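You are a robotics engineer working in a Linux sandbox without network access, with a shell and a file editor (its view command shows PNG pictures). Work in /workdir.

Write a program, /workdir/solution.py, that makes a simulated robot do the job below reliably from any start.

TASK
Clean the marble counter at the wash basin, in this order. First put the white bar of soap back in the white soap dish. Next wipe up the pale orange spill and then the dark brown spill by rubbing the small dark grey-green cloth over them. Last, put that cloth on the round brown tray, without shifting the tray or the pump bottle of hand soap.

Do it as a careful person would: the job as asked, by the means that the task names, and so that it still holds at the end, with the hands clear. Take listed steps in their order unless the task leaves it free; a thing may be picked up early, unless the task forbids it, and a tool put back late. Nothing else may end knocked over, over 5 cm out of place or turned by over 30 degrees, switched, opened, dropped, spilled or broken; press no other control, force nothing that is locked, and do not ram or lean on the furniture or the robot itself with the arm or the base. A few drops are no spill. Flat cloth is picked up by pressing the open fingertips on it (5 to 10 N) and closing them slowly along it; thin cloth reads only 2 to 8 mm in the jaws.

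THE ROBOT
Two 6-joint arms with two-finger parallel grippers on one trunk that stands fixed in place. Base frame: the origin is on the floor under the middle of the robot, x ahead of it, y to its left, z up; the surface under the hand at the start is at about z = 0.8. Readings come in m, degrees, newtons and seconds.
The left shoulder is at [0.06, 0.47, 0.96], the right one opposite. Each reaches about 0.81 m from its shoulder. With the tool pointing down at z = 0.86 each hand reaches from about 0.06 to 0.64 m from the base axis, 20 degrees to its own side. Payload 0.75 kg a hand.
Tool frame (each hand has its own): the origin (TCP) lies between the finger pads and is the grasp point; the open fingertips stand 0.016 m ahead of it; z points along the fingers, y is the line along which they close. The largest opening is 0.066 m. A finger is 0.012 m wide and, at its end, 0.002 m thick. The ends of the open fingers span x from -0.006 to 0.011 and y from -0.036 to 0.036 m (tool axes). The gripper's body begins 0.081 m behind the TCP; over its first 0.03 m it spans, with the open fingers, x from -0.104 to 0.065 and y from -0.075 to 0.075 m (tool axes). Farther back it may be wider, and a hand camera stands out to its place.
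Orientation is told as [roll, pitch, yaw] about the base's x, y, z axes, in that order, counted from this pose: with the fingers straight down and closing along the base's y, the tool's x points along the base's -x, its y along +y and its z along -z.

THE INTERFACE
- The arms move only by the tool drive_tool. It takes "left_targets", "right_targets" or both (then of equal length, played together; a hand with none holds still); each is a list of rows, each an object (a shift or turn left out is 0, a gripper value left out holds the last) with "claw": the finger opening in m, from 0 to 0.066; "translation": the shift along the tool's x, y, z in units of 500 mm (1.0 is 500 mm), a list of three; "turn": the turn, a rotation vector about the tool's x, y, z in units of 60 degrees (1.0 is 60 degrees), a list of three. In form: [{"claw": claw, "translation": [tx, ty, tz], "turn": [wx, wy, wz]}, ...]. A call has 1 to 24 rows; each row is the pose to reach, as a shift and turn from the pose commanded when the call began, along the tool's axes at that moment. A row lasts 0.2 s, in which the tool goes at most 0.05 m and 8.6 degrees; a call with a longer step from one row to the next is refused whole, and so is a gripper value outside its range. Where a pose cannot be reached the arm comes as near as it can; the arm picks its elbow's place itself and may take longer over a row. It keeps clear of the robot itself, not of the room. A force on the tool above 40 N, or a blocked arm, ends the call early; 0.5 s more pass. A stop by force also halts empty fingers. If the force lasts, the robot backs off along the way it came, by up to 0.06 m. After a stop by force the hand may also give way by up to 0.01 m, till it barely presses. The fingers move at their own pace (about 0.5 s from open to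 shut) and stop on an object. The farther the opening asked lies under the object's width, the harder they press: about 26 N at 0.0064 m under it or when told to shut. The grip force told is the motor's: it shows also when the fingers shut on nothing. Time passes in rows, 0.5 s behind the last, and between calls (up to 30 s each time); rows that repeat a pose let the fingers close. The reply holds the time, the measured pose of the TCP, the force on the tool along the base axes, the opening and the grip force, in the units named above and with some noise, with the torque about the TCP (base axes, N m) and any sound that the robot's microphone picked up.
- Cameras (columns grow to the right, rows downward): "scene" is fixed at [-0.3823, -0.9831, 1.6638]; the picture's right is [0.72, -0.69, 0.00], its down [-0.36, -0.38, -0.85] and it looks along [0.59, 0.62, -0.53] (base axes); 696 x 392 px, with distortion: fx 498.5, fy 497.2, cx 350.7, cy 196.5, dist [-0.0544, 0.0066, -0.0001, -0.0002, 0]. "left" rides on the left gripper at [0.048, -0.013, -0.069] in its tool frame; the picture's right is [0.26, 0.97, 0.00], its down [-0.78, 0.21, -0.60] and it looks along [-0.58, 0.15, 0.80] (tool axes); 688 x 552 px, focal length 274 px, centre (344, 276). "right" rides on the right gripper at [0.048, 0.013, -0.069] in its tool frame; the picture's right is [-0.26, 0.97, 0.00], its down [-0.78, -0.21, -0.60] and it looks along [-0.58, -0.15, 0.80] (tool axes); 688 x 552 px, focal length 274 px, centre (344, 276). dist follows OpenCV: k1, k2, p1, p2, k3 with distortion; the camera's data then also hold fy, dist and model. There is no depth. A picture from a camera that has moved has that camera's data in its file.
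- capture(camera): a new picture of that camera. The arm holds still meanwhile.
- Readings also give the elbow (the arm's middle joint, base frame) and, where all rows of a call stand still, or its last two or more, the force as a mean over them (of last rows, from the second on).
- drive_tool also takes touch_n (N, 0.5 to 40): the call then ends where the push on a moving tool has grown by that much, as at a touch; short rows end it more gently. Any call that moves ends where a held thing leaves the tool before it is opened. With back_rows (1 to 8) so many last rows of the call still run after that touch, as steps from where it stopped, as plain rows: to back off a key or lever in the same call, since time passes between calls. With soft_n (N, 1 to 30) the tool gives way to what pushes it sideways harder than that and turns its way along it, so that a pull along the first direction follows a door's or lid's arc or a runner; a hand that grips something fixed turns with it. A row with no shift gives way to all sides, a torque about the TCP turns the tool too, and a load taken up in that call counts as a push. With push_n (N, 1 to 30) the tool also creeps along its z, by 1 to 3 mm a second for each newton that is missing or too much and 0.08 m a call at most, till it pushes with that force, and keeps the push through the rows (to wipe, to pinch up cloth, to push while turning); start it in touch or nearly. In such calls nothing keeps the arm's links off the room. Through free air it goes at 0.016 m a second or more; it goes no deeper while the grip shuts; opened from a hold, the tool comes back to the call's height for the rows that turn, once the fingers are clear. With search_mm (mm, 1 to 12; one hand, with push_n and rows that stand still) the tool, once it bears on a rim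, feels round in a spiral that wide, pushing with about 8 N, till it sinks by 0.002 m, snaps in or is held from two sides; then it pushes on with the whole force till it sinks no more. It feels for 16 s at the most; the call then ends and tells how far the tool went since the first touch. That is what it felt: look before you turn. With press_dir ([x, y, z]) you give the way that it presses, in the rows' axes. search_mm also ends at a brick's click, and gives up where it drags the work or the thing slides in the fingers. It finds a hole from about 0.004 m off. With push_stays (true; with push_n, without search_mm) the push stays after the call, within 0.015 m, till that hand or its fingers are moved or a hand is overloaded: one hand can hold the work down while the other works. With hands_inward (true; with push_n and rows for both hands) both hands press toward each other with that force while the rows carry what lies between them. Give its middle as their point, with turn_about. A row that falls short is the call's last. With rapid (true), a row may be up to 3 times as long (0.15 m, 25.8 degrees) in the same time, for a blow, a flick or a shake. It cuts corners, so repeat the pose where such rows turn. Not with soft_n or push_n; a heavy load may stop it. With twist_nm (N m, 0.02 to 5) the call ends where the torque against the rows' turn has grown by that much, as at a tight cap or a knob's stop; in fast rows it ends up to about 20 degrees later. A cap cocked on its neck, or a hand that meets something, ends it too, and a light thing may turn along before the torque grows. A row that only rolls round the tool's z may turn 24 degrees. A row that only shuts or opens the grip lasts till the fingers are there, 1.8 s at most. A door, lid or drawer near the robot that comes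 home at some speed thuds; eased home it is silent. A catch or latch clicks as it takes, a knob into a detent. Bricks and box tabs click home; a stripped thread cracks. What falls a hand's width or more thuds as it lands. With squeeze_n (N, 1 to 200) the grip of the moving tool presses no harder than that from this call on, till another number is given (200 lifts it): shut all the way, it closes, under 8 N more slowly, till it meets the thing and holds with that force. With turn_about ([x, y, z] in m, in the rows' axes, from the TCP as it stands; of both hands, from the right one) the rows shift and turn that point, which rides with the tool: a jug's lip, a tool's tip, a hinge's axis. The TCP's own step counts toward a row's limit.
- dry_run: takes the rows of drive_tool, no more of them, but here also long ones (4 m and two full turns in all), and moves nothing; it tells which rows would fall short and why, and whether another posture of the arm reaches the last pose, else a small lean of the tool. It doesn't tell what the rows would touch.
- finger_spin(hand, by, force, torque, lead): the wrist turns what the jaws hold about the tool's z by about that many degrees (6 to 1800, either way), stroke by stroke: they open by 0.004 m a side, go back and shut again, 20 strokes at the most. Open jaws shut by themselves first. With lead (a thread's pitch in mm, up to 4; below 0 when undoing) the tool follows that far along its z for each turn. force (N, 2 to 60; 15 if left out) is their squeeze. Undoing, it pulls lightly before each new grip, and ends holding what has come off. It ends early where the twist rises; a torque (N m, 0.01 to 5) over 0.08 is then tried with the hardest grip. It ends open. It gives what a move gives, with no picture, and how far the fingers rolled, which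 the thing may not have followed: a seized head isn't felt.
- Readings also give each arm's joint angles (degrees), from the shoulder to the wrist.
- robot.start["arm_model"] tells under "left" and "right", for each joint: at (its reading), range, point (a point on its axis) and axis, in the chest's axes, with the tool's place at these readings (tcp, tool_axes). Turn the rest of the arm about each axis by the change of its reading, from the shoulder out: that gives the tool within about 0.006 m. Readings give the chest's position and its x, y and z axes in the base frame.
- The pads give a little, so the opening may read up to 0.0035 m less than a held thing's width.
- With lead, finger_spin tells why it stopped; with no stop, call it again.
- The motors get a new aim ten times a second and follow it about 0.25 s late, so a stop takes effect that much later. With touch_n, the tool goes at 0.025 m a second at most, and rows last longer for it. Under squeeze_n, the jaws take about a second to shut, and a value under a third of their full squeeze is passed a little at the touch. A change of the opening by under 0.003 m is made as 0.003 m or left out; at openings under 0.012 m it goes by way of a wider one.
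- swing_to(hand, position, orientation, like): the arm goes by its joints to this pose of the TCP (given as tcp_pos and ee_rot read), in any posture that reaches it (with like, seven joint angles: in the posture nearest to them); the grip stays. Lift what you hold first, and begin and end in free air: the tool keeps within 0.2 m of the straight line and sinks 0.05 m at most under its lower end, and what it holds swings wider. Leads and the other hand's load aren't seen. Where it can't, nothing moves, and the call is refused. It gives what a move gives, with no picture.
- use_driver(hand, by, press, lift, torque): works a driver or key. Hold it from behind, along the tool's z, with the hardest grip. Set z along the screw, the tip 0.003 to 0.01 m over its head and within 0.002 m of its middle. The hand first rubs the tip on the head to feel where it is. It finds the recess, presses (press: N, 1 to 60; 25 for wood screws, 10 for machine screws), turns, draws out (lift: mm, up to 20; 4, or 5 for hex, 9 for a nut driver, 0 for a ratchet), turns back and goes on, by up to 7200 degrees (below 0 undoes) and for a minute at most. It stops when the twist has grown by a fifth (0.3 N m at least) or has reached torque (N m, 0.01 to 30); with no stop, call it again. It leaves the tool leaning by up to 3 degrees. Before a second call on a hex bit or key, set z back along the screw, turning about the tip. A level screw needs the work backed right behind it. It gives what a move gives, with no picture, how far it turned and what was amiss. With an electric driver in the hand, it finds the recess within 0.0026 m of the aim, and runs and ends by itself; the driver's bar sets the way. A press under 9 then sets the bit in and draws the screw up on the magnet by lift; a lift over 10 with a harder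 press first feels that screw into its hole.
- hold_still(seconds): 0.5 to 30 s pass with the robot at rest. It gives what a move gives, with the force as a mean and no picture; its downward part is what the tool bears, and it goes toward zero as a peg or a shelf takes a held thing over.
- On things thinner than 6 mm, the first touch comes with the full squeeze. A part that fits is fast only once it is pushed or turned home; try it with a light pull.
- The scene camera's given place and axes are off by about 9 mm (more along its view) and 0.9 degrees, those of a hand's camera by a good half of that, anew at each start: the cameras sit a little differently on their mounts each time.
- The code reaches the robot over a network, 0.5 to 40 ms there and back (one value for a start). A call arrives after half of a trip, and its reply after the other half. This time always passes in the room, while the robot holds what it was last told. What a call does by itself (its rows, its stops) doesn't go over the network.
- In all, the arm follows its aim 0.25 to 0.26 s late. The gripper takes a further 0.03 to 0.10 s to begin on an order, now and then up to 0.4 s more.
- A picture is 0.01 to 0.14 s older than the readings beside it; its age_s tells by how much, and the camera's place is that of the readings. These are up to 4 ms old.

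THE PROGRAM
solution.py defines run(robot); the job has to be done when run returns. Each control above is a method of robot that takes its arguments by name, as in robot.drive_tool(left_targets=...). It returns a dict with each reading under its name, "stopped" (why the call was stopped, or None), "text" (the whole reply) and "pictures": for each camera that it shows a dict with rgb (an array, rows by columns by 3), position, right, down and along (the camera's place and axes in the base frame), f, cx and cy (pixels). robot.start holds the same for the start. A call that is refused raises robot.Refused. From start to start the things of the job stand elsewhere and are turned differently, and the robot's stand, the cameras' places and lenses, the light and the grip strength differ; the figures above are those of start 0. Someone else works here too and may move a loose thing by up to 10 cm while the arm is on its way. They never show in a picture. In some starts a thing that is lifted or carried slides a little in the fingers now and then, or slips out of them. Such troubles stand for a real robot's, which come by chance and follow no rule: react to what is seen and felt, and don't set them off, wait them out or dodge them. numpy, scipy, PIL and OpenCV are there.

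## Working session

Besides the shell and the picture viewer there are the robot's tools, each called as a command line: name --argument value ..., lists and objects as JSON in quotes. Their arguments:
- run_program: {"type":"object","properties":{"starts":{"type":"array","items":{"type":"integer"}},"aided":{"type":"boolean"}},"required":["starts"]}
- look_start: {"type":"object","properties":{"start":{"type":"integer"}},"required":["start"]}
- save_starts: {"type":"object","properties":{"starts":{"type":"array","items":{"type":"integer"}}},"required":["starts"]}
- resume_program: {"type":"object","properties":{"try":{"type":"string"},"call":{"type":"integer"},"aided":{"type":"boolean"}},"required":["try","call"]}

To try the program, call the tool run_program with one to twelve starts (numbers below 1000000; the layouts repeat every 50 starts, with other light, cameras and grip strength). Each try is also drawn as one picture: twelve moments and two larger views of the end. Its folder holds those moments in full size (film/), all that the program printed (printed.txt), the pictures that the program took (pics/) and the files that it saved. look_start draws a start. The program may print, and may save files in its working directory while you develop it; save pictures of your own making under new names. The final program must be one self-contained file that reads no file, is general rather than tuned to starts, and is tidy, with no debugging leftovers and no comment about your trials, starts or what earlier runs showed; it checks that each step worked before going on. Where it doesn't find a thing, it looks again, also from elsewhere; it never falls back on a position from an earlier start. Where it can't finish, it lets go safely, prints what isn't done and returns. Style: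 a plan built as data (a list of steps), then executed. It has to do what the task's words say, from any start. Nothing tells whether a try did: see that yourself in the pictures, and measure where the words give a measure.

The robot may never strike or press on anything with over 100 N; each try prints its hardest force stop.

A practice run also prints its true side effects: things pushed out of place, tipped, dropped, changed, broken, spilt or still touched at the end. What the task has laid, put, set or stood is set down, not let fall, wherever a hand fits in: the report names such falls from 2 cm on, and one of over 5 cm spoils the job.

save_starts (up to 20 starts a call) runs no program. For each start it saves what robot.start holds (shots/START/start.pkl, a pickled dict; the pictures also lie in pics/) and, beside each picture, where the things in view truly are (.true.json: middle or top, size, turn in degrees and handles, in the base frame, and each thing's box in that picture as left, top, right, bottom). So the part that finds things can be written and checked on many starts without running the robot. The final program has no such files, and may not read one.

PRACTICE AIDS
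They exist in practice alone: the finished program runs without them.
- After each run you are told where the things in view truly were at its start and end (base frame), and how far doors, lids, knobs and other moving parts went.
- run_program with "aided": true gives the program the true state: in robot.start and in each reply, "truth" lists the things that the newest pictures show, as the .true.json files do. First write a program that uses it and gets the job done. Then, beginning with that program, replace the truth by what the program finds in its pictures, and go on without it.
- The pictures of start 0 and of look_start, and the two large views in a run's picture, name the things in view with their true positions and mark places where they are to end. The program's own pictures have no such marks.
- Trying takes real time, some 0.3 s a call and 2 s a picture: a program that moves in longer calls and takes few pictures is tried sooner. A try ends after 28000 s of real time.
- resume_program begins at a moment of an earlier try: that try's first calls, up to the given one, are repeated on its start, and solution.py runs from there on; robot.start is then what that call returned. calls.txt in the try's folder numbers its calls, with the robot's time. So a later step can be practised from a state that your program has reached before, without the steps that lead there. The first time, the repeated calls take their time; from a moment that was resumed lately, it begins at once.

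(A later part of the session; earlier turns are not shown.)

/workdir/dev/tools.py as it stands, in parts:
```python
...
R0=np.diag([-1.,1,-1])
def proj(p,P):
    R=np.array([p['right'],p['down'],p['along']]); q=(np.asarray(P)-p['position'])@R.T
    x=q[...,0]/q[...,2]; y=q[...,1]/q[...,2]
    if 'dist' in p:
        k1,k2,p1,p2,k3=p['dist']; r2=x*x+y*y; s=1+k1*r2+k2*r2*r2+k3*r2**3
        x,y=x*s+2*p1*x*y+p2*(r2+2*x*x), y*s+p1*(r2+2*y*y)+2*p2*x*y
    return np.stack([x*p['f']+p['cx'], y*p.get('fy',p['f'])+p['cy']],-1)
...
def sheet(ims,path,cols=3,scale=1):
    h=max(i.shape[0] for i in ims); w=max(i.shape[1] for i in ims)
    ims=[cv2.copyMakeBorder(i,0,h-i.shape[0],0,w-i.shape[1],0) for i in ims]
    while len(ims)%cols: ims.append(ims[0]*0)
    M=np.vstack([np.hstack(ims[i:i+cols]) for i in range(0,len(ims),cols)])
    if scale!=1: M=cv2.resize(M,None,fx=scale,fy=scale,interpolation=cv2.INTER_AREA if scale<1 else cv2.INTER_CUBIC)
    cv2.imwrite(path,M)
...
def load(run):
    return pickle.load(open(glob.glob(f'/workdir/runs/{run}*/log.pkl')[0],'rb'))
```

View /workdir/viz/a.png

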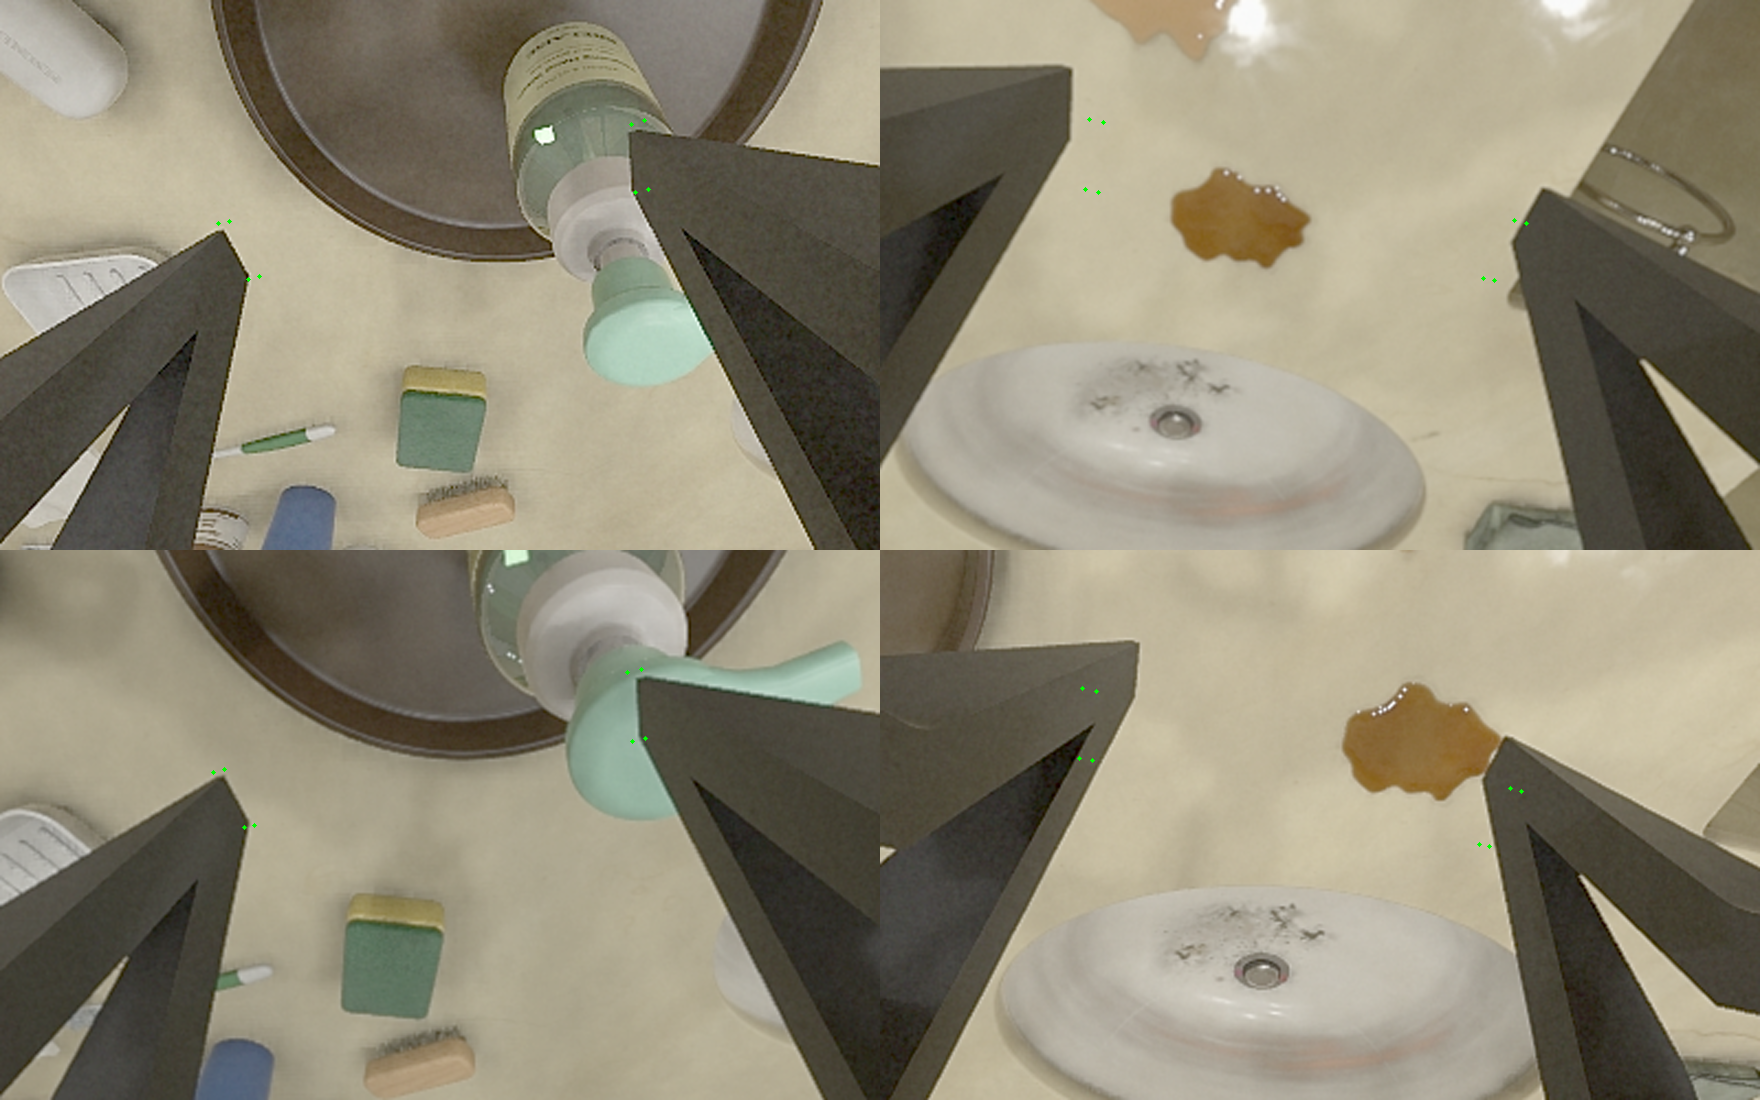

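```bash
cd /workdir; cat > dev/vis0.py <<'E'
from tools import *
from scipy.optimize import least_squares
def feats(rgb):
    im=cv2.GaussianBlur(rgb.astype('f'),(0,0),0.9)+4
    L=np.log(im); u=L[...,0]-L[...,1]; v=L[...,2]-L[...,1]; g=L[...,1]
    m=(g>np.percentile(g,55))&(v<-0.18)
    return u-np.median(u[m]),v-np.median(v[m]),g-np.median(g[m])
def toolpose(o,h): return np.array(o[h+'_tcp_pos']),Rot.from_euler('xyz',o[h+'_ee_rot'],degrees=True).as_matrix()@R0
MOUNT={'left':(np.array([.048,-.0125,-.0685]),np.array([[.2562,.9666,0],[-.7757,.2056,-.5967],[-.5768,.1529,.8025]])),
       'right':(np.array([.048,.0125,-.0703]),np.array([[-.2562,.9666,0],[-.7757,-.2056,-.5967],[-.5768,-.1529,.8025]]))}
def pin(q): return q[...,:2]/q[...,2:]*273.6+[343.5,275.5]
def tips(rgb,h,half=0.0335):
    u,v,g=feats(rgb); dark=(g<-0.62).astype('u1')
    C,Rc=MOUNT[h]; out=[]
    cs,_=cv2.findContours(dark,cv2.RETR_EXTERNAL,cv2.CHAIN_APPROX_NONE)
    polys=[cv2.approxPolyDP(c,1.6,True)[:,0].astype(float) for c in cs if len(c)>400]
    for s in(-1,1):
        a,b=pin((np.array([[.0055,s*half,.016],[-.0055,s*half,.016]])-C)@Rc.T); best=None
        for P in polys:
            for p,q in zip(P,np.roll(P,-1,0)):
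                if p[1]>q[1]: p,q=q,p
                e=np.linalg.norm((q-p)-(b-a)); m=np.linalg.norm((p+q-a-b)/2)
                if e<9 and m<50 and (best is None or e+m/10<best[0]): best=(e+m/10,p,q)
        if best is None: return None
        out.append(best[1:])
    return np.array(out)
def mount(rgb,h,half=0.0335):
    t=tips(rgb,h,half)
    if t is None: return None
    C,Rc=MOUNT[h]; X=np.array([[0,-half,.016],[0,half,.016]])
    r=least_squares(lambda c:(pin((X-c)@Rc.T)-t.mean(1)).ravel(),C,x_scale=1e-3)
    return r.x,r.fun,np.linalg.norm(t[:,0]-t[:,1],axis=1)
if __name__=='__main__':
    for s in range(20):
        d=pickle.load(open(f'shots/{s}/start.pkl','rb')); row=[]
        for h in('left','right'):
            m=mount(d['pictures'][h]['rgb'],h); row.append('None' if m is None else f'{((m[0]-MOUNT[h][0])*1000).round(1)} {m[1].round(1)} {m[2].round(0)}')
        print(s,*row)
    for r in('005_start6','005_start8'):
        for i,(n,k,o,_) in enumerate(load(r)):
            if 'right' in o.get('pictures',{}) and i%2:
                m=mount(o['pictures']['right']['rgb'],'right'); print(r,i,None if m is None else ((m[0]-MOUNT['right'][0])*1000).round(1))
E
python3 dev/vis0.py
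```

```text
0 [-3.  -1.  -1.6] [ 0.3 -1.2 -0.3  1.3] [27. 21.] None
1 [-3.1 -5.2  1.8] [ 0.  -0.1 -0.   0.1] [27. 22.] [-5.7 -0.1  0.4] [ 0.1  0.6 -0.1 -0.5] [24. 24.]
2 [-11.7   3.8   3.9] [-0.2  0.8  0.2 -0.9] [32. 26.] None
3 [-11.5   2.    6.5] [ 0.1 -0.3 -0.1  0.3] [33. 27.] [0.4 1.1 0.1] [ 0.   0.1 -0.  -0.1] [22. 25.]
4 [-3.   3.   5.2] [-0.   0.2  0.  -0.2] [28. 24.] [-9.5  2.6  9. ] [  3.6  15.2  -3.2 -13.5] [26. 23.]
5 [-3.5  0.2 -3.5] [-0.2  0.7  0.2 -0.8] [28. 25.] [-6.4  3.6 -6.1] [-0.9 -3.7  0.8  3.3] [24. 21.]
6 [ 3.2 -0.7 -3.1] [-0.   0.1  0.  -0.1] [24. 18.] None
7 [-7.4 -2.6  2.7] [-0.   0.2  0.  -0.2] [29. 25.] [ 0.9  2.1 -3.3] [-0.1 -0.4  0.1  0.3] [23. 21.]
8 None None
9 [-8.6 -6.  -1.1] [ 0.4 -1.8 -0.5  2. ] [30. 25.] [-5.6  0.1 -2.3] [ 0.1  0.5 -0.1 -0.4] [19. 28.]
10 [-5.5 -0.3  0.7] [ 0.2 -0.7 -0.2  0.8] [29. 23.] [-10.    1.6   5.5] [-0.6 -2.5  0.5  2.3] [19. 32.]
11 [-0.7 -0.6 -0.7] [-0.2  0.7  0.2 -0.7] [25. 25.] None
12 [-3.2 -1.4  3.4] [-0.2  0.9  0.2 -1. ] [27. 24.] [-0.1 -1.5  2.3] [-0.1 -0.4  0.1  0.3] [21. 29.]
13 None None
14 [-4.6  7.6  7.3] [ 0.  -0.1 -0.   0.1] [30. 27.] [-11.2  -4.7   3.7] [-0.1 -0.3  0.1  0.2] [29. 24.]
15 [-10.5  -3.7  16.5] [ 1.  -4.3 -1.1  4.9] [22. 29.] [-9.6 -4.9 10.2] [ 0.1  0.5 -0.1 -0.4] [28. 31.]
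16 [-9.1  1.9 -2.2] [-0.1  0.4  0.1 -0.5] [28. 21.] None
17 [  1.8  -0.8 -13.7] [-0.1  0.2  0.1 -0.2] [24. 18.] [-0.9 -0.1  2.2] [-0.1 -0.3  0.1  0.2] [25. 27.]
18 [ 2.4  8.2 -7.4] [-0.  0.  0. -0.] [24. 21.] [ 3.7  4.1 -5.1] [ 0.1  0.3 -0.1 -0.3] [21. 24.]
19 [ 3.2 -2.6 -8.4] [-0.   0.2  0.  -0.2] [23. 19.] None
005_start6 3 [-5.8 -0.3  3. ]
005_start6 13 [-5.8  0.1  2.7]
005_start6 15 [-5.3 -0.1  2.8]
005_start6 17 [-6.1  0.1  2.8]
005_start6 37 None
005_start6 39 [-6.  -0.1  2.8]
005_start6 41 [-5.9  0.1  2.5]
005_start6 55 None
005_start6 59 [-5.8  0.   2.8]
005_start8 3 [-7.2  4.6  8.5]
005_start8 13 [-8.5  4.6  7.9]
005_start8 15 [-8.9  4.6  7.6]
005_start8 17 [-8.5  4.5  7.4]
005_start8 37 [-8.6  4.4  7.9]
005_start8 39 [-8.7  4.4  8.1]
005_start8 41 [-5.5  3.5  3.3]
005_start8 55 None
005_start8 59 [-8.7  4.5  7.6]
```

```bash
cd /workdir; cat >> dev/vis0.py <<'E'

def corners(rgb,h):
    u,v,g=feats(rgb); dark=cv2.morphologyEx((g<-0.6).astype('u1'),cv2.MORPH_OPEN,np.ones((2,2)))
    dark=(g<-0.6).astype('u1')
    n,lab=cv2.connectedComponents(dark); C,Rc=MOUNT[h]; out=[]
    for s in(-1,1):
        tip,root=pin((np.array([[.0095,s*.0335,.016],[.0095,s*.04,-.004]])-C)@Rc.T)
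        d=np.array([-s*0.6,-0.8]) if (s>0)==(h=='left') else np.array([-s*0.8,-0.6])
        if (s>0)==(h=='left'): d=np.array([-s*0.3,-0.95])
        x0,y0=(tip-55).astype(int); win=lab[y0:y0+111,x0:x0+111]
        ids=np.bincount(win.ravel()); ids[0]=0
        yy,xx=np.nonzero(win==ids.argmax()); P=np.stack([xx+x0,yy+y0],1); k=(P@d).argmax()
        out.append(P[P@d>P[k]@d-0.8].mean(0))
    return np.array(out)
def mount2(rgb,h):
    t=corners(rgb,h); C,Rc=MOUNT[h]; X=np.array([[.0095,-.0335,.016],[.0095,.0335,.016]])
    r=least_squares(lambda c:(pin((X-c)@Rc.T)-t).ravel(),C,x_scale=1e-3)
    return r.x,r.fun
def rrect(a,b,r,n=9):
    t=np.linspace(0,np.pi/2,n); P=[]
    for k,(i,j) in enumerate(((1,1),(-1,1),(-1,-1),(1,-1))):
        P.append(np.stack([i*(a-r)+r*np.cos(t+k*np.pi/2),j*(b-r)+r*np.sin(t+k*np.pi/2)],1))
    return np.vstack(P)
def sell(a,b,e,n=48):
    t=np.linspace(0,2*np.pi,n,endpoint=False); c,s=np.cos(t),np.sin(t)
    return np.stack([a*np.sign(c)*abs(c)**e,b*np.sign(s)*abs(s)**e],1)
def soap_model(p):
    a,b,r,rh,rv=p; P=[]
    for t in np.linspace(0,np.pi/2,5):
        i=rh*(1-np.cos(t))
        for s in(-1,1):
            Q=rrect(a-i,b-i,max(r-i,1e-3)); P.append(np.c_[Q,np.full(len(Q),.015+s*(.015-rv+rv*np.sin(t)))])
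    return np.vstack(P)
def dish_model(p):
    a,b,r,i,z=p; Q=rrect(a,b,r); Q2=rrect(a-i,b-i,max(r-i,1e-3))
    return np.vstack([np.c_[Q,np.full(len(Q),.024)],np.c_[Q,np.full(len(Q),z)],np.c_[Q2,np.zeros(len(Q))]])
def place(M,x,y,yaw,z=0.8): return M@Rot.from_euler('z',yaw,degrees=True).as_matrix().T+[x,y,z]
def hulldist(uv,pts):
    H=uv[cv2.convexHull(uv.astype('f'),returnPoints=False)[:,0]]
    E=np.roll(H,-1,0)-H; L=np.linalg.norm(E,axis=1); k=L>1e-6
    N=np.stack([E[k,1],-E[k,0]],1)/L[k,None]
    return (pts@N.T-(N*H[k]).sum(1)).max(1)
def white_edges(rgb):
    u,v,g=feats(rgb)
    glare=cv2.dilate((rgb.min(2)>215).astype('u1'),np.ones((15,15)))
    dark=cv2.dilate((g<-0.9).astype('u1'),np.ones((7,7)))
    bad=(glare|dark)>0; bad[:3]=bad[-3:]=True; bad[:,:3]=bad[:,-3:]=True
    m=cv2.morphologyEx(((v>0.125)&~bad).astype('u1'),cv2.MORPH_OPEN,np.ones((5,5)))
    bad=cv2.dilate(bad.astype('u1'),np.ones((5,5)))>0
    cs,_=cv2.findContours(m,cv2.RETR_EXTERNAL,cv2.CHAIN_APPROX_NONE)
    return [(c[:,0],~bad[c[:,0,1],c[:,0,0]]) for c in cs if len(c)>60]
E
cat > /tmp/f.py <<'E'
import sys; sys.path.insert(0,'dev')
from vis0 import *
views=[]; mounts={}
for r in('005_start6','005_start8'):
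    L=load(r); T=L[0][2]['truth']; g=lambda n:[t for t in T if t['name']==n and 'centre' in t][0]
    so,di=g('bar of soap'),g('soap dish'); ms=[]
    for i,(n,k,o,_) in enumerate(L):
        if 'left_tcp_pos' in o: last=o
        if 'right' in o.get('pictures',{}) and i:
            p=o['pictures']['right']; m=mount2(p['rgb'],'right'); 
            if abs(m[1]).max()<1.5 and last['right_grip_width']>.06: ms.append(m[0])
            W=white_edges(p['rgb']); obs=[]
            for j,(t,M) in enumerate(((so,soap_model([.0435,.0285,.02,.008,.01])),(di,dish_model([.0625,.045,.02,.008,.022])))):
                X=place(M,*t['centre'][:2],t['yaw'])
                if ((X-p['position'])@p['along']).min()<.03: continue
                c=proj(p,X).mean(0)
                for P,ok in W:
                    if cv2.pointPolygonTest(P[:,None],tuple(c),False)>0 and ok.mean()>.6: obs.append((j,t,P[ok][::max(1,ok.sum()//80)].astype(float)))
            if obs and i<45: views.append((r,i,p,last,obs))
    print(r,((np.array(ms)-MOUNT['right'][0])*1000).round(1).tolist()); mounts[r]=np.median(ms,0)
def cam(v,x):
    r,i,p,last,obs=v; Rc=np.array([p['right'],p['down'],p['along']]); Rt=Rc.T@MOUNT['right'][1]; U,_,V=np.linalg.svd(Rt); Rt=U@V
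    tcp=p['position']-Rt@MOUNT['right'][0]
    Rt=Rot.from_rotvec(x[:3],degrees=True).as_matrix()@Rt
    return tcp+x[3:]*1e-3+Rt@mounts[r], MOUNT['right'][1]@Rt.T
def res(v,x,sh):
    C,Rc=cam(v,x); out=[]
    for j,t,P in v[4]:
        M=(soap_model,dish_model)[j](sh[5*j:5*j+5]*1e-3)
        out.append(hulldist(pin((place(M,*t['centre'][:2],t['yaw'])-C)@Rc.T),P)+.5)
    return np.concatenate(out)
sh=np.array([43.5,28.5,20,8,10,62.5,45,20,8,22.])
X=np.zeros((len(views),6))
two=[k for k,v in enumerate(views)]
for it in range(6):
    for k,v in enumerate(views):
        X[k]=least_squares(lambda x:np.r_[res(v,x,sh),x/[6,6,6,8,8,8]],X[k],loss='soft_l1',diff_step=None).x
    idx=[2,3,4,7,8,9]
    def f(s):
        s2=sh.copy(); s2[idx]=s; return np.concatenate([res(v,X[k],s2) for k,v in enumerate(views)])
    sh[idx]=least_squares(f,sh[idx],loss='soft_l1').x; print(sh)
for k,v in enumerate(views):
    r=res(v,X[k],sh); print(v[0],v[1],[o[0] for o in v[4]],X[k].round(1),'rms %.2f'%np.sqrt(np.mean(np.minimum(r*r,9))),v[3]['right_joint angles'])
pickle.dump((views,mounts,X,sh),open('/tmp/views.pkl','wb'))
E
time python3 /tmp/f.py
```

```text
005_start6 [[-1.1, -0.2, 3.2], [-1.0, -0.1, 3.3], [-1.1, -0.0, 3.5], [-1.0, 0.0, 2.9], [-1.2, -0.1, 3.3], [-1.2, -0.0, 3.1], [-1.1, 0.1, 3.0], [-1.2, -0.1, 3.3], [-1.2, -0.1, 3.3], [-1.2, -0.1, 3.3]]
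005_start8 [[-4.0, 4.2, 8.3], [-4.0, 4.2, 8.3], [-4.0, 4.2, 8.3], [-4.0, 4.4, 8.2], [-3.9, 4.5, 8.1], [-3.8, 4.4, 7.7], [-3.8, 4.4, 7.7], [-3.8, 4.2, 8.2], [-4.0, 4.2, 8.3], [-2.0, 3.5, 3.6], [-3.9, 4.3, 8.0], [-4.0, 4.5, 8.1], [-0.2, 9.5, -0.8], [-4.0, 4.4, 8.2]]
[43.5    28.5    20.9306  7.5222 10.3418 62.5    45.     24.6165 26.7975 24.1409]
[43.5    28.5    21.4245  6.7774 11.5566 62.5    45.     25.3688 47.889  24.1404]
[43.5    28.5    21.7812  6.7352 12.2648 62.5    45.     25.5888 47.889  24.0773]
[43.5    28.5    22.0425  6.8768 12.5579 62.5    45.     25.6416 47.889  24.0005]
[43.5    28.5    21.8887  7.2058 13.4822 62.5    45.     25.6538 47.889  24.0004]
[43.5    28.5    21.8975  7.1274 14.4975 62.5    45.     25.664  47.889  23.9996]
005_start6 3 [0, 1] [ 2.6 -0.2 -0.7 10.1  2.6  3.5] rms 0.52 [-4.7, 2.9, 0.0, 83.9, -0.6, 107.6, -5.0]
005_start6 6 [0, 1] [ 2.8 -0.6 -0.6  7.4 -1.5  1.8] rms 0.96 [-4.9, 2.9, 0.0, 84.0, -0.6, 107.7, -5.1]
005_start6 8 [0, 1] [ 2.9 -0.6 -1.3  6.2 -0.7  4.5] rms 0.67 [-4.8, 3.8, 0.0, 98.0, -1.1, 93.3, -4.7]
005_start6 10 [0] [ 2.6 -5.1 -0.4 -8.4  1.3  7.7] rms 0.85 [-4.6, 4.0, 0.0, 98.2, -1.3, 93.1, -4.5]
005_start6 13 [0] [ 4.6  3.  -1.4 13.6 -5.5  5.6] rms 0.78 [-0.2, -11.8, 0.0, 123.1, 0.3, 70.6, 71.5]
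005_start6 15 [0] [ 3.2  4.6 -2.2 11.8 -1.3  6.3] rms 0.78 [0.1, -8.3, 0.0, 130.0, 0.3, 58.3, 72.0]
005_start6 17 [0] [-1.4 14.3 -1.3 17.4  3.7  3.7] rms 1.05 [0.1, -3.1, 0.0, 134.0, 0.3, 49.2, 72.0]
005_start6 34 [0] [-3.7 15.9 -0.9 16.7  5.4  1.6] rms 1.06 [0.0, -2.3, 0.0, 134.2, 0.3, 49.0, 71.8]
005_start6 37 [1] [ 1.7 -0.9 -2.  -0.3  0.6  1.8] rms 0.31 [-1.3, 28.2, 0.0, 68.0, 0.1, 84.4, 55.7]
005_start6 39 [1] [ 2.3 -1.7 -2.   0.8 -1.   4.1] rms 0.32 [-1.4, 30.6, 0.0, 75.0, 0.0, 74.8, 55.6]
005_start6 41 [1] [ 2.1 -1.9 -2.3  0.6 -1.3  4.1] rms 0.37 [-1.4, 33.1, 0.0, 78.7, 0.0, 68.7, 55.6]
005_start6 44 [0, 1] [ 3.7 -0.7 -0.8  8.6 -9.   3.2] rms 0.68 [-20.2, -3.3, 0.0, 117.5, -0.1, 67.5, -20.0]
005_start8 3 [0, 1] [-0.6  3.9  0.1  8.3 -3.6  6.8] rms 0.52 [-4.8, 2.4, 0.0, 84.4, -0.5, 108.0, -5.0]
005_start8 6 [0, 1] [-0.6  3.9  0.1  7.7 -6.1  6.5] rms 0.46 [-5.0, 2.5, 0.0, 84.2, -0.6, 108.1, -5.1]
005_start8 8 [0, 1] [-1.1  3.6  0.5  5.9 -3.4  8.3] rms 0.69 [-4.8, 4.0, 0.0, 97.8, -1.0, 93.4, -4.7]
005_start8 10 [0] [  1.8   3.3   0.8   4.  -12.7   6.9] rms 0.73 [-4.7, 4.1, 0.0, 98.1, -1.2, 93.1, -4.6]
005_start8 13 [0, 1] [-1.3  3.9  1.   3.7 -2.   5.6] rms 0.74 [-5.4, -6.0, 0.0, 117.2, -0.3, 70.7, -19.2]
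005_start8 15 [0, 1] [-1.   3.8  1.3  2.2 -1.1  6.6] rms 0.85 [-5.6, -2.7, 0.0, 124.0, -0.1, 58.8, -19.4]
005_start8 17 [0, 1] [-0.8  3.7  1.4  1.4 -0.2  5.6] rms 1.28 [-5.6, 2.3, 0.0, 127.5, -0.1, 50.4, -19.4]
005_start8 34 [0, 1] [-0.9  3.8  1.5  1.2 -0.1  4.1] rms 1.23 [-5.8, 3.0, 0.0, 127.8, -0.1, 50.2, -19.7]
005_start8 37 [1] [-2.5  2.6 -0.1 -2.3  3.7  1.6] rms 0.33 [-7.8, 26.1, 0.0, 71.6, 0.0, 83.1, -49.7]
005_start8 39 [1] [-2.3  2.9  0.3  0.9  2.8  3.6] rms 0.55 [-8.1, 28.8, 0.0, 77.7, 0.0, 73.8, -50.1]
005_start8 41 [1] [-2.1  3.1  0.5  1.1  2.1  2.5] rms 0.60 [-8.1, 31.7, 0.0, 80.9, 0.0, 67.8, -50.1]
005_start8 44 [0] [ 23.7  11.1   4.5  23.2 -41.6 -57.8] rms 0.70 [-23.2, 4.0, 0.0, 109.2, -0.1, 69.0, -23.7]
real	0m26.884s
user	0m36.239s
sys	0m0.460s
```

```bash
cd /workdir; cat > /tmp/f2.py <<'E'
import sys; sys.path.insert(0,'dev')
from vis0 import *
views,mounts,X,sh=pickle.load(open('/tmp/views.pkl','rb'))
keep=[k for k,v in enumerate(views) if v[1]!=44 and v[1]!=10 and v[4][0][0]==0]; views=[views[k] for k in keep]; X=X[keep]
def cam(v,x):
    r,i,p,last,obs=v; Rc=np.array([p['right'],p['down'],p['along']]); Rt=Rc.T@MOUNT['right'][1]; U,_,V=np.linalg.svd(Rt); Rt=U@V
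    tcp=p['position']-Rt@MOUNT['right'][0]
    Rt=Rot.from_rotvec(x[:3],degrees=True).as_matrix()@Rt
    return tcp+x[3:]*1e-3+Rt@mounts[r], MOUNT['right'][1]@Rt.T
def soapA(p):
    a,b,e1,e2=p; P=[]
    for t in np.linspace(-np.pi/2+.05,np.pi/2-.05,13):
        k=np.cos(t)**(e2/50); Q=sell(a*k*1e-3,b*k*1e-3,e1/50); P.append(np.c_[Q,np.full(len(Q),.015+.015*np.sign(t)*abs(np.sin(t))**(e2/50))])
    return np.vstack(P)
def soapB(p): return soap_model(np.array(p)*1e-3)
def soapC(p):
    a,b,e,rh,rv=np.array(p)*1e-3; P=[]
    for t in np.linspace(0,np.pi/2,5):
        i=rh*(1-np.cos(t))
        for s in(-1,1):
            Q=sell(a-i,b-i,e*20); P.append(np.c_[Q,np.full(len(Q),.015+s*(.015-rv+rv*np.sin(t)))])
    return np.vstack(P)
def res(v,x,Ms):
    C,Rc=cam(v,x); out=[]
    for j,t,P in v[4]:
        out.append(hulldist(pin((place(Ms[j],*t['centre'][:2],t['yaw'])-C)@Rc.T),P)+.5)
    return np.concatenate(out)
X[:4+2]=X[2]
import scipy.sparse as sp
for f,s0 in((soapA,[43.5,28.5,25,25]),(soapB,[43.5,28.5,21,8,10]),(soapC,[43.5,28.5,25,8,10])):
    n=len(s0)
    def F(z):
        Ms=(f(z[:n]),dish_model(np.r_[62.5,45,z[n:n+2],23.5]*1e-3)); Y=z[n+2:].reshape(-1,6)
        return np.concatenate([np.r_[res(v,Y[k],Ms),(Y[k]-X[k])/[1,1,1,3,3,3]] for k,v in enumerate(views)])
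    z=np.r_[s0,25.6,10,X.ravel()]
    lens=[sum(len(o[2]) for o in v[4])+6 for v in views]
    S=sp.hstack([np.ones((sum(lens),n+2)),sp.block_diag([np.ones((l,6)) for l in lens])])
    r=least_squares(F,z,loss='soft_l1',jac_sparsity=S,max_nfev=25,x_scale=1.0,diff_step=None,tr_options=dict(atol=1e-10,btol=1e-10))
    print(f.__name__,r.x[:n+2],r.cost)
    z=r.x; Ms=(f(z[:n]),dish_model(np.r_[62.5,45,z[n:n+2],23.5]*1e-3)); Y=z[n+2:].reshape(-1,6)
    for k,v in enumerate(views): print('  ',v[0],v[1],Y[k].round(1),np.sqrt(np.mean(np.minimum(9,res(v,Y[k],Ms)**2))).round(2))
E
time python3 /tmp/f2.py
```

```text
soapA [43.9924 27.8682 29.8928 27.141  26.3816 33.8929] 545.6720339651995
   005_start6 3 [ 2.8 -0.8 -0.7  7.3  1.6  1.6] 0.46
   005_start6 6 [ 2.8 -1.1 -0.6  4.8 -1.4 -0. ] 0.94
   005_start6 8 [ 2.9 -1.2 -1.2  4.1 -0.9  2.3] 0.56
   005_start6 13 [ 2.2 -0.2 -1.3  5.1  0.5  2.8] 0.75
   005_start6 15 [ 0.5 -0.3 -1.6  3.   3.3  3.4] 0.86
   005_start6 17 [-1.3  2.9 -0.4  5.2  3.7  3. ] 1.2
   005_start6 34 [-4.6 10.3  0.1 10.5  5.9 -0.6] 1.26
   005_start8 3 [-0.8  3.3  0.1  5.7 -2.8  4.6] 0.45
   005_start8 6 [-0.9  3.4  0.1  5.  -5.1  4.1] 0.44
   005_start8 8 [-1.4  3.   0.6  4.1 -2.9  6.1] 0.55
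   005_start8 13 [-1.5  3.3  1.1  2.5 -1.8  3.1] 0.59
   005_start8 15 [-1.2  3.2  1.4  1.3 -1.2  4. ] 0.7
   005_start8 17 [-1.2  3.1  1.6  0.8 -0.3  3. ] 1.05
   005_start8 34 [-1.2  3.1  1.6  0.8 -0.4  1.6] 1.06
soapB [43.8893 27.5707 22.5075  8.316  13.262  26.4688 35.2273] 402.3162919145559
   005_start6 3 [ 2.9 -0.9 -0.7  6.8  1.3  1.2] 0.38
   005_start6 6 [ 2.8 -1.2 -0.6  4.5 -1.3 -0.4] 0.89
   005_start6 8 [ 3.  -1.3 -1.3  4.  -0.9  2. ] 0.46
   005_start6 13 [ 2.6 -0.3 -1.1  4.9 -0.5  2.4] 0.53
   005_start6 15 [ 1.5 -0.3 -1.8  3.1  1.4  3.9] 0.66
   005_start6 17 [-2.1  1.8 -0.6  4.4  4.2  3.4] 0.89
   005_start6 34 [-6.4 12.9  0.  12.9  7.3 -0.8] 0.98
   005_start8 3 [-0.8  3.3  0.1  5.7 -2.7  4.4] 0.37
   005_start8 6 [-0.8  3.3  0.1  5.  -5.3  4. ] 0.36
   005_start8 8 [-1.4  3.   0.6  4.  -2.8  5.9] 0.44
   005_start8 13 [-1.5  3.3  1.   2.4 -1.6  2.8] 0.46
   005_start8 15 [-1.2  3.2  1.3  1.5 -1.   4.1] 0.55
   005_start8 17 [-1.1  3.2  1.5  1.1 -0.3  3.3] 0.8
   005_start8 34 [-1.1  3.2  1.6  1.1 -0.3  1.9] 0.79
soapC [43.7805 28.0497 29.7168  8.5856 14.0084 26.4045 34.2836] 523.9915788366005
   005_start6 3 [ 2.9 -0.8 -0.7  7.   1.3  1.2] 0.45
   005_start6 6 [ 2.9 -1.2 -0.6  4.6 -1.7 -0.4] 0.93
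   005_start6 8 [ 2.9 -1.2 -1.2  4.2 -0.9  2. ] 0.56
   005_start6 13 [ 2.5 -0.3 -1.2  5.  -0.2  2.4] 0.71
   005_start6 15 [ 1.9 -0.5 -1.8  2.8  0.9  3.8] 0.89
   005_start6 17 [-1.3  0.9 -0.8  3.4  3.6  3.5] 1.23
   005_start6 34 [-6.4 12.7  0.2 12.7  7.2 -1.2] 1.26
   005_start8 3 [-0.8  3.4  0.1  5.8 -2.7  4.6] 0.44
   005_start8 6 [-0.8  3.4  0.1  5.1 -5.3  4.1] 0.42
   005_start8 8 [-1.4  3.   0.6  4.  -2.8  6. ] 0.52
   005_start8 13 [-1.5  3.3  1.   2.3 -1.6  2.8] 0.57
   005_start8 15 [-1.2  3.2  1.3  1.3 -1.   4. ] 0.68
   005_start8 17 [-1.1  3.1  1.5  1.  -0.3  3.1] 0.99
   005_start8 34 [-1.1  3.2  1.6  1.  -0.3  1.7] 0.99
real	0m4.832s
user	0m4.913s
sys	0m0.080s
```

```bash
cd /workdir; cat > /tmp/f3.py <<'E'
exec(open('/tmp/f2.py').read().split('X[:4+2]')[0])
ims=[]
for v in views:
    if v[1] in(17,):
        Ms=(soapB([43.9,27.6,22.5,8.3,13.3]),dish_model(np.r_[62.5,45,26.4,15,23.5]*1e-3))
        x0=np.array([2.6,-.5,-1,3,0,2]) if '6' in v[0][-1] else np.array([-1.1,3.2,1.5,1,0,3])
        x=least_squares(lambda x:np.r_[res(v,x,Ms),(x-x0)/[.3,.3,.3,3,3,3]],x0,loss='soft_l1').x; print(x)
        C,Rc=cam(v,x); im=cv2.resize(v[2]['rgb'][50:330,200:480,::-1],None,fx=3,fy=3,interpolation=cv2.INTER_CUBIC); im=cv2.convertScaleAbs(im,alpha=1.5)
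        j,t,P=v[4][0]; uv=pin((place(Ms[j],*t['centre'][:2],t['yaw'])-C)@Rc.T); H=cv2.convexHull(uv.astype('f'))[:,0]
        cv2.polylines(im,[np.round(((H-[200,50])*3+1)*16).astype('i')],True,(0,255,0),1,cv2.LINE_AA,4)
        for p in P: cv2.circle(im,tuple(((p-[200,50])*3+1).astype(int)),1,(0,0,255),-1)
        ims.append(im)
sheet(ims,'viz/a.png',2)
E
python3 /tmp/f3.py
```

```text
[ 0.7159 -0.4787 -0.9765  2.1372  1.5062  4.4   ]
[-1.23    3.2556  1.6235  1.0911 -0.1131  3.2278]
```

View /workdir/viz/a.png

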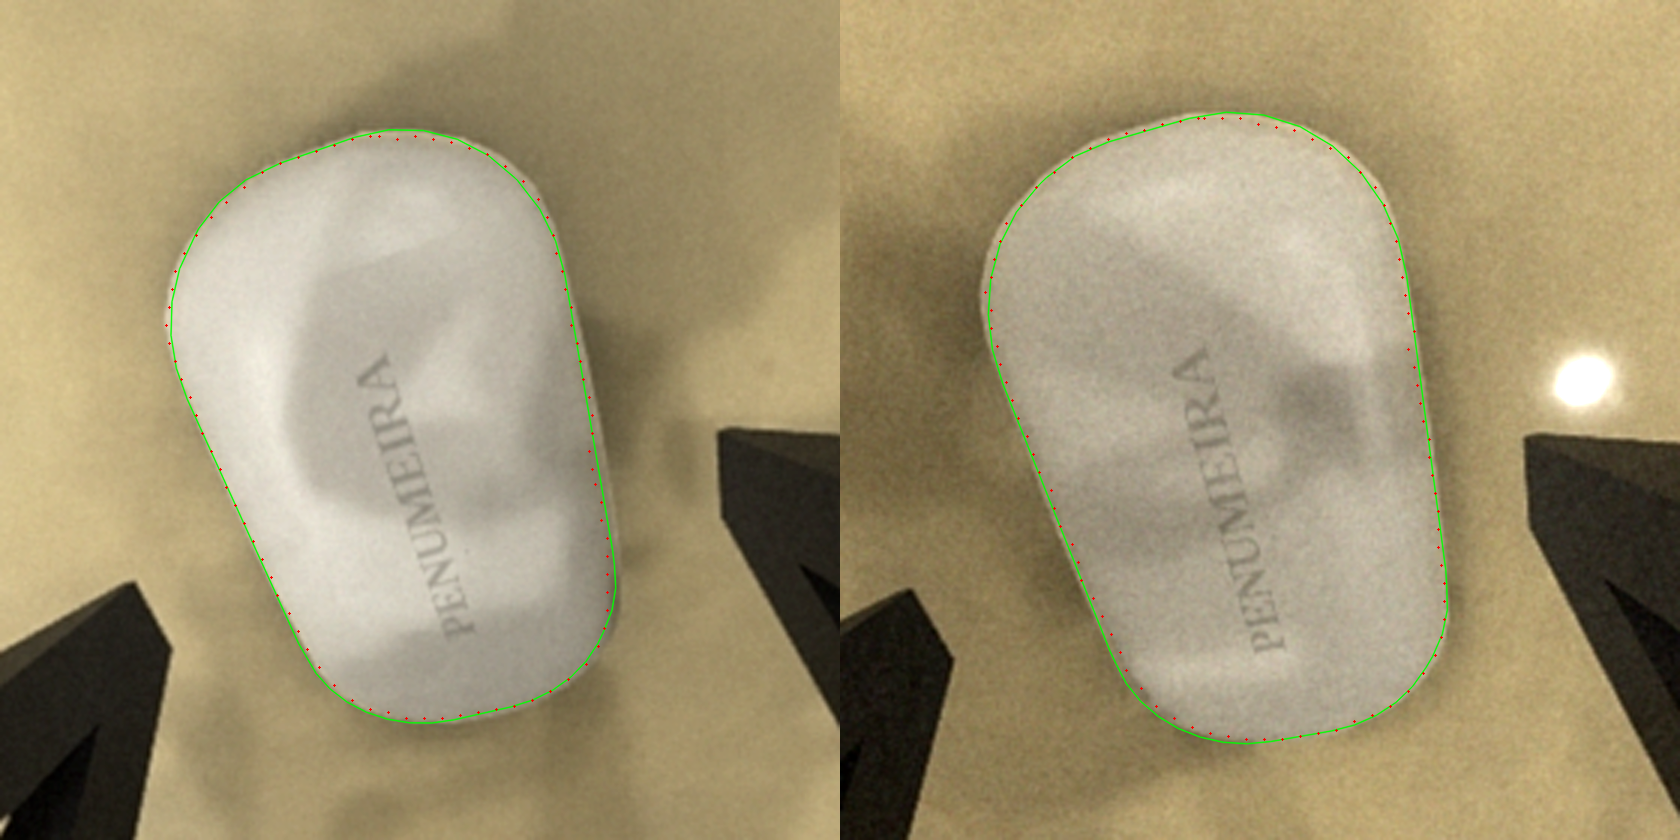

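```bash
cd /workdir; cat > /tmp/v.py <<'E'
import sys; sys.path.insert(0,'dev')
from vis0 import *
def st(p,pts,name):
    u,v,g=feats(p['rgb'])
    print(name,' '.join('(%.2f %.2f %.2f)'%tuple(a[y-2:y+3,x-2:x+3].mean() for a in(u,v,g)) for x,y in pts))
S=lambda s,c:pickle.load(open(f'shots/{s}/start.pkl','rb'))['pictures'][c]
st(S(0,'left'),[(350,165),(355,260),(80,100),(60,195),(310,370),(600,200),(640,50),(300,480),(560,305)],'L0 orange brown tray label basin floor platform wall ledge')
st(S(1,'left'),[(370,105),(380,230),(100,50),(70,140),(310,370),(620,200),(300,480)],'L1')
st(S(4,'left'),[(325,225),(345,300),(100,150),(420,70),(230,20),(600,250)],'L4 o b tray floor floor floor')
st(S(3,'left'),[(440,393),(430,390)],'L3 cloth')
st(S(1,'right'),[(435,255),(420,218),(398,200),(400,175),(400,80),(320,150),(272,120),(345,330),(352,372),(278,395)],'R1 head collar body label tray tray rim sponge brush cup')
st(S(3,'right'),[(443,305),(425,255),(410,225),(410,185),(420,80),(320,150),(258,120),(350,345),(360,382)],'R3')
st(S(4,'right'),[(362,350),(358,312),(355,290),(353,260),(350,200),(280,220),(235,220),(316,378),(328,408)],'R4')
L=load('002'); st(L[10][2]['pictures']['left'],[(340,280),(310,275),(350,255),(370,290),(600,150),(600,400),(420,480),(300,50),(220,380)],'cloth x4, floor, wall, wall, notch, tap')
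L=load('003'); P=[o['pictures']['left'] for n,k,o in L[1:] if 'left' in o.get('pictures',{})]
st(P[0],[(350,180),(300,150),(380,130),(420,190),(330,50)],'cloth near, shadow')
st(P[-1],[(350,130),(450,180),(300,120),(400,220),(150,400),(550,350)],'cloth held, fingers')
ims=[]
F=np.array([[.0095,0,.016],[-.0015,0,.016],[.0095,.003,.016],[.0215,0,-.04],[-.0135,0,-.04],[.030,.022,-.04],[-.02,.022,-.04]])
for s,h in((3,'right'),(3,'left'),(17,'right'),(14,'left'),(0,'left'),(12,'right')):
    p=S(s,h); c,_=mount2(p['rgb'],h)
    if h=='right': c={3:[.0004,.0011,.0001],17:[-.0009,0,.0022],12:[0,-.0015,.0023]}[s]+MOUNT[h][0]+[.0045,0,0]
    im=(255*(p['rgb'][:,:,::-1]/255.)**0.5).astype('u1').copy()
    for sg in(-1,1):
        X=(F+[0,.0335,0])*[1,sg,1]; uv=pin((X-c)@MOUNT[h][1].T)
        cv2.polylines(im,[cv2.convexHull(uv.astype('i'))],True,(0,255,0),1)
    ims.append(im)
sheet(ims,'viz/a.png',3,0.8)
E
python3 /tmp/v.py
```

```text
L0 orange brown tray label basin floor platform wall ledge (0.22 -0.25 -0.30) (0.37 -0.74 -0.91) (0.14 -0.15 -1.30) (-0.03 -0.14 -0.24) (-0.02 0.14 -0.18) (0.03 -0.15 -0.69) (-0.08 0.28 -0.93) (0.04 -0.20 -0.44) (0.04 -0.10 -0.43)
L1 (0.24 -0.28 -0.32) (0.37 -0.80 -1.03) (0.16 -0.29 -1.41) (-0.02 -0.16 -0.27) (0.04 0.13 -0.30) (0.05 -0.21 -0.92) (0.05 -0.21 -0.48)
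L4 o b tray floor floor floor (0.22 -0.24 -0.26) (0.42 -0.97 -0.97) (0.15 -0.26 -1.55) (0.04 -0.13 -0.63) (0.02 -0.06 -0.84) (0.02 -0.16 -0.71)
L3 cloth (-0.12 0.11 -0.49) (-0.13 0.01 -0.80)
R1 head collar body label tray tray rim sponge brush cup (-0.38 0.12 0.41) (-0.06 0.22 0.21) (-0.22 0.01 -0.49) (-0.05 -0.13 -0.43) (-0.02 0.20 -0.61) (0.02 0.11 -0.79) (0.28 -0.32 -1.79) (-0.48 -0.07 -0.59) (0.16 -0.12 -0.08) (-0.35 0.66 -0.91)
R3 (-0.39 0.11 0.31) (-0.03 0.18 -0.41) (-0.14 0.05 -0.55) (-0.03 -0.14 -0.42) (-0.01 0.21 -0.65) (0.06 0.06 -1.05) (0.29 -0.33 -2.12) (-0.42 -0.02 -0.65) (0.17 -0.14 -0.21)
R4 (-0.38 0.08 0.13) (-0.05 0.21 0.09) (-0.20 0.01 -0.37) (-0.05 -0.11 -0.20) (0.10 0.04 -1.24) (0.11 -0.05 -1.31) (0.37 -0.33 -2.18) (-0.42 -0.02 -0.62) (0.18 -0.16 -0.33)
cloth x4, floor, wall, wall, notch, tap (-0.14 0.06 -0.45) (-0.14 0.07 -0.53) (-0.05 -0.02 -0.89) (-0.14 0.06 -0.50) (0.01 -0.09 -0.66) (-0.01 -0.03 -1.86) (0.02 -0.14 -0.37) (-0.01 0.00 0.04) (0.03 -0.05 -0.86)
cloth near, shadow (-0.15 0.06 -0.36) (-0.13 0.08 -0.37) (-0.12 0.08 -0.67) (-0.14 0.06 -0.40) (-0.01 0.01 0.00)
cloth held, fingers (-0.12 0.06 -0.57) (-0.13 0.05 -0.42) (-0.13 0.07 -1.43) (-0.11 0.03 -1.18) (-0.06 0.23 -1.25) (0.08 -0.15 -1.86)
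```

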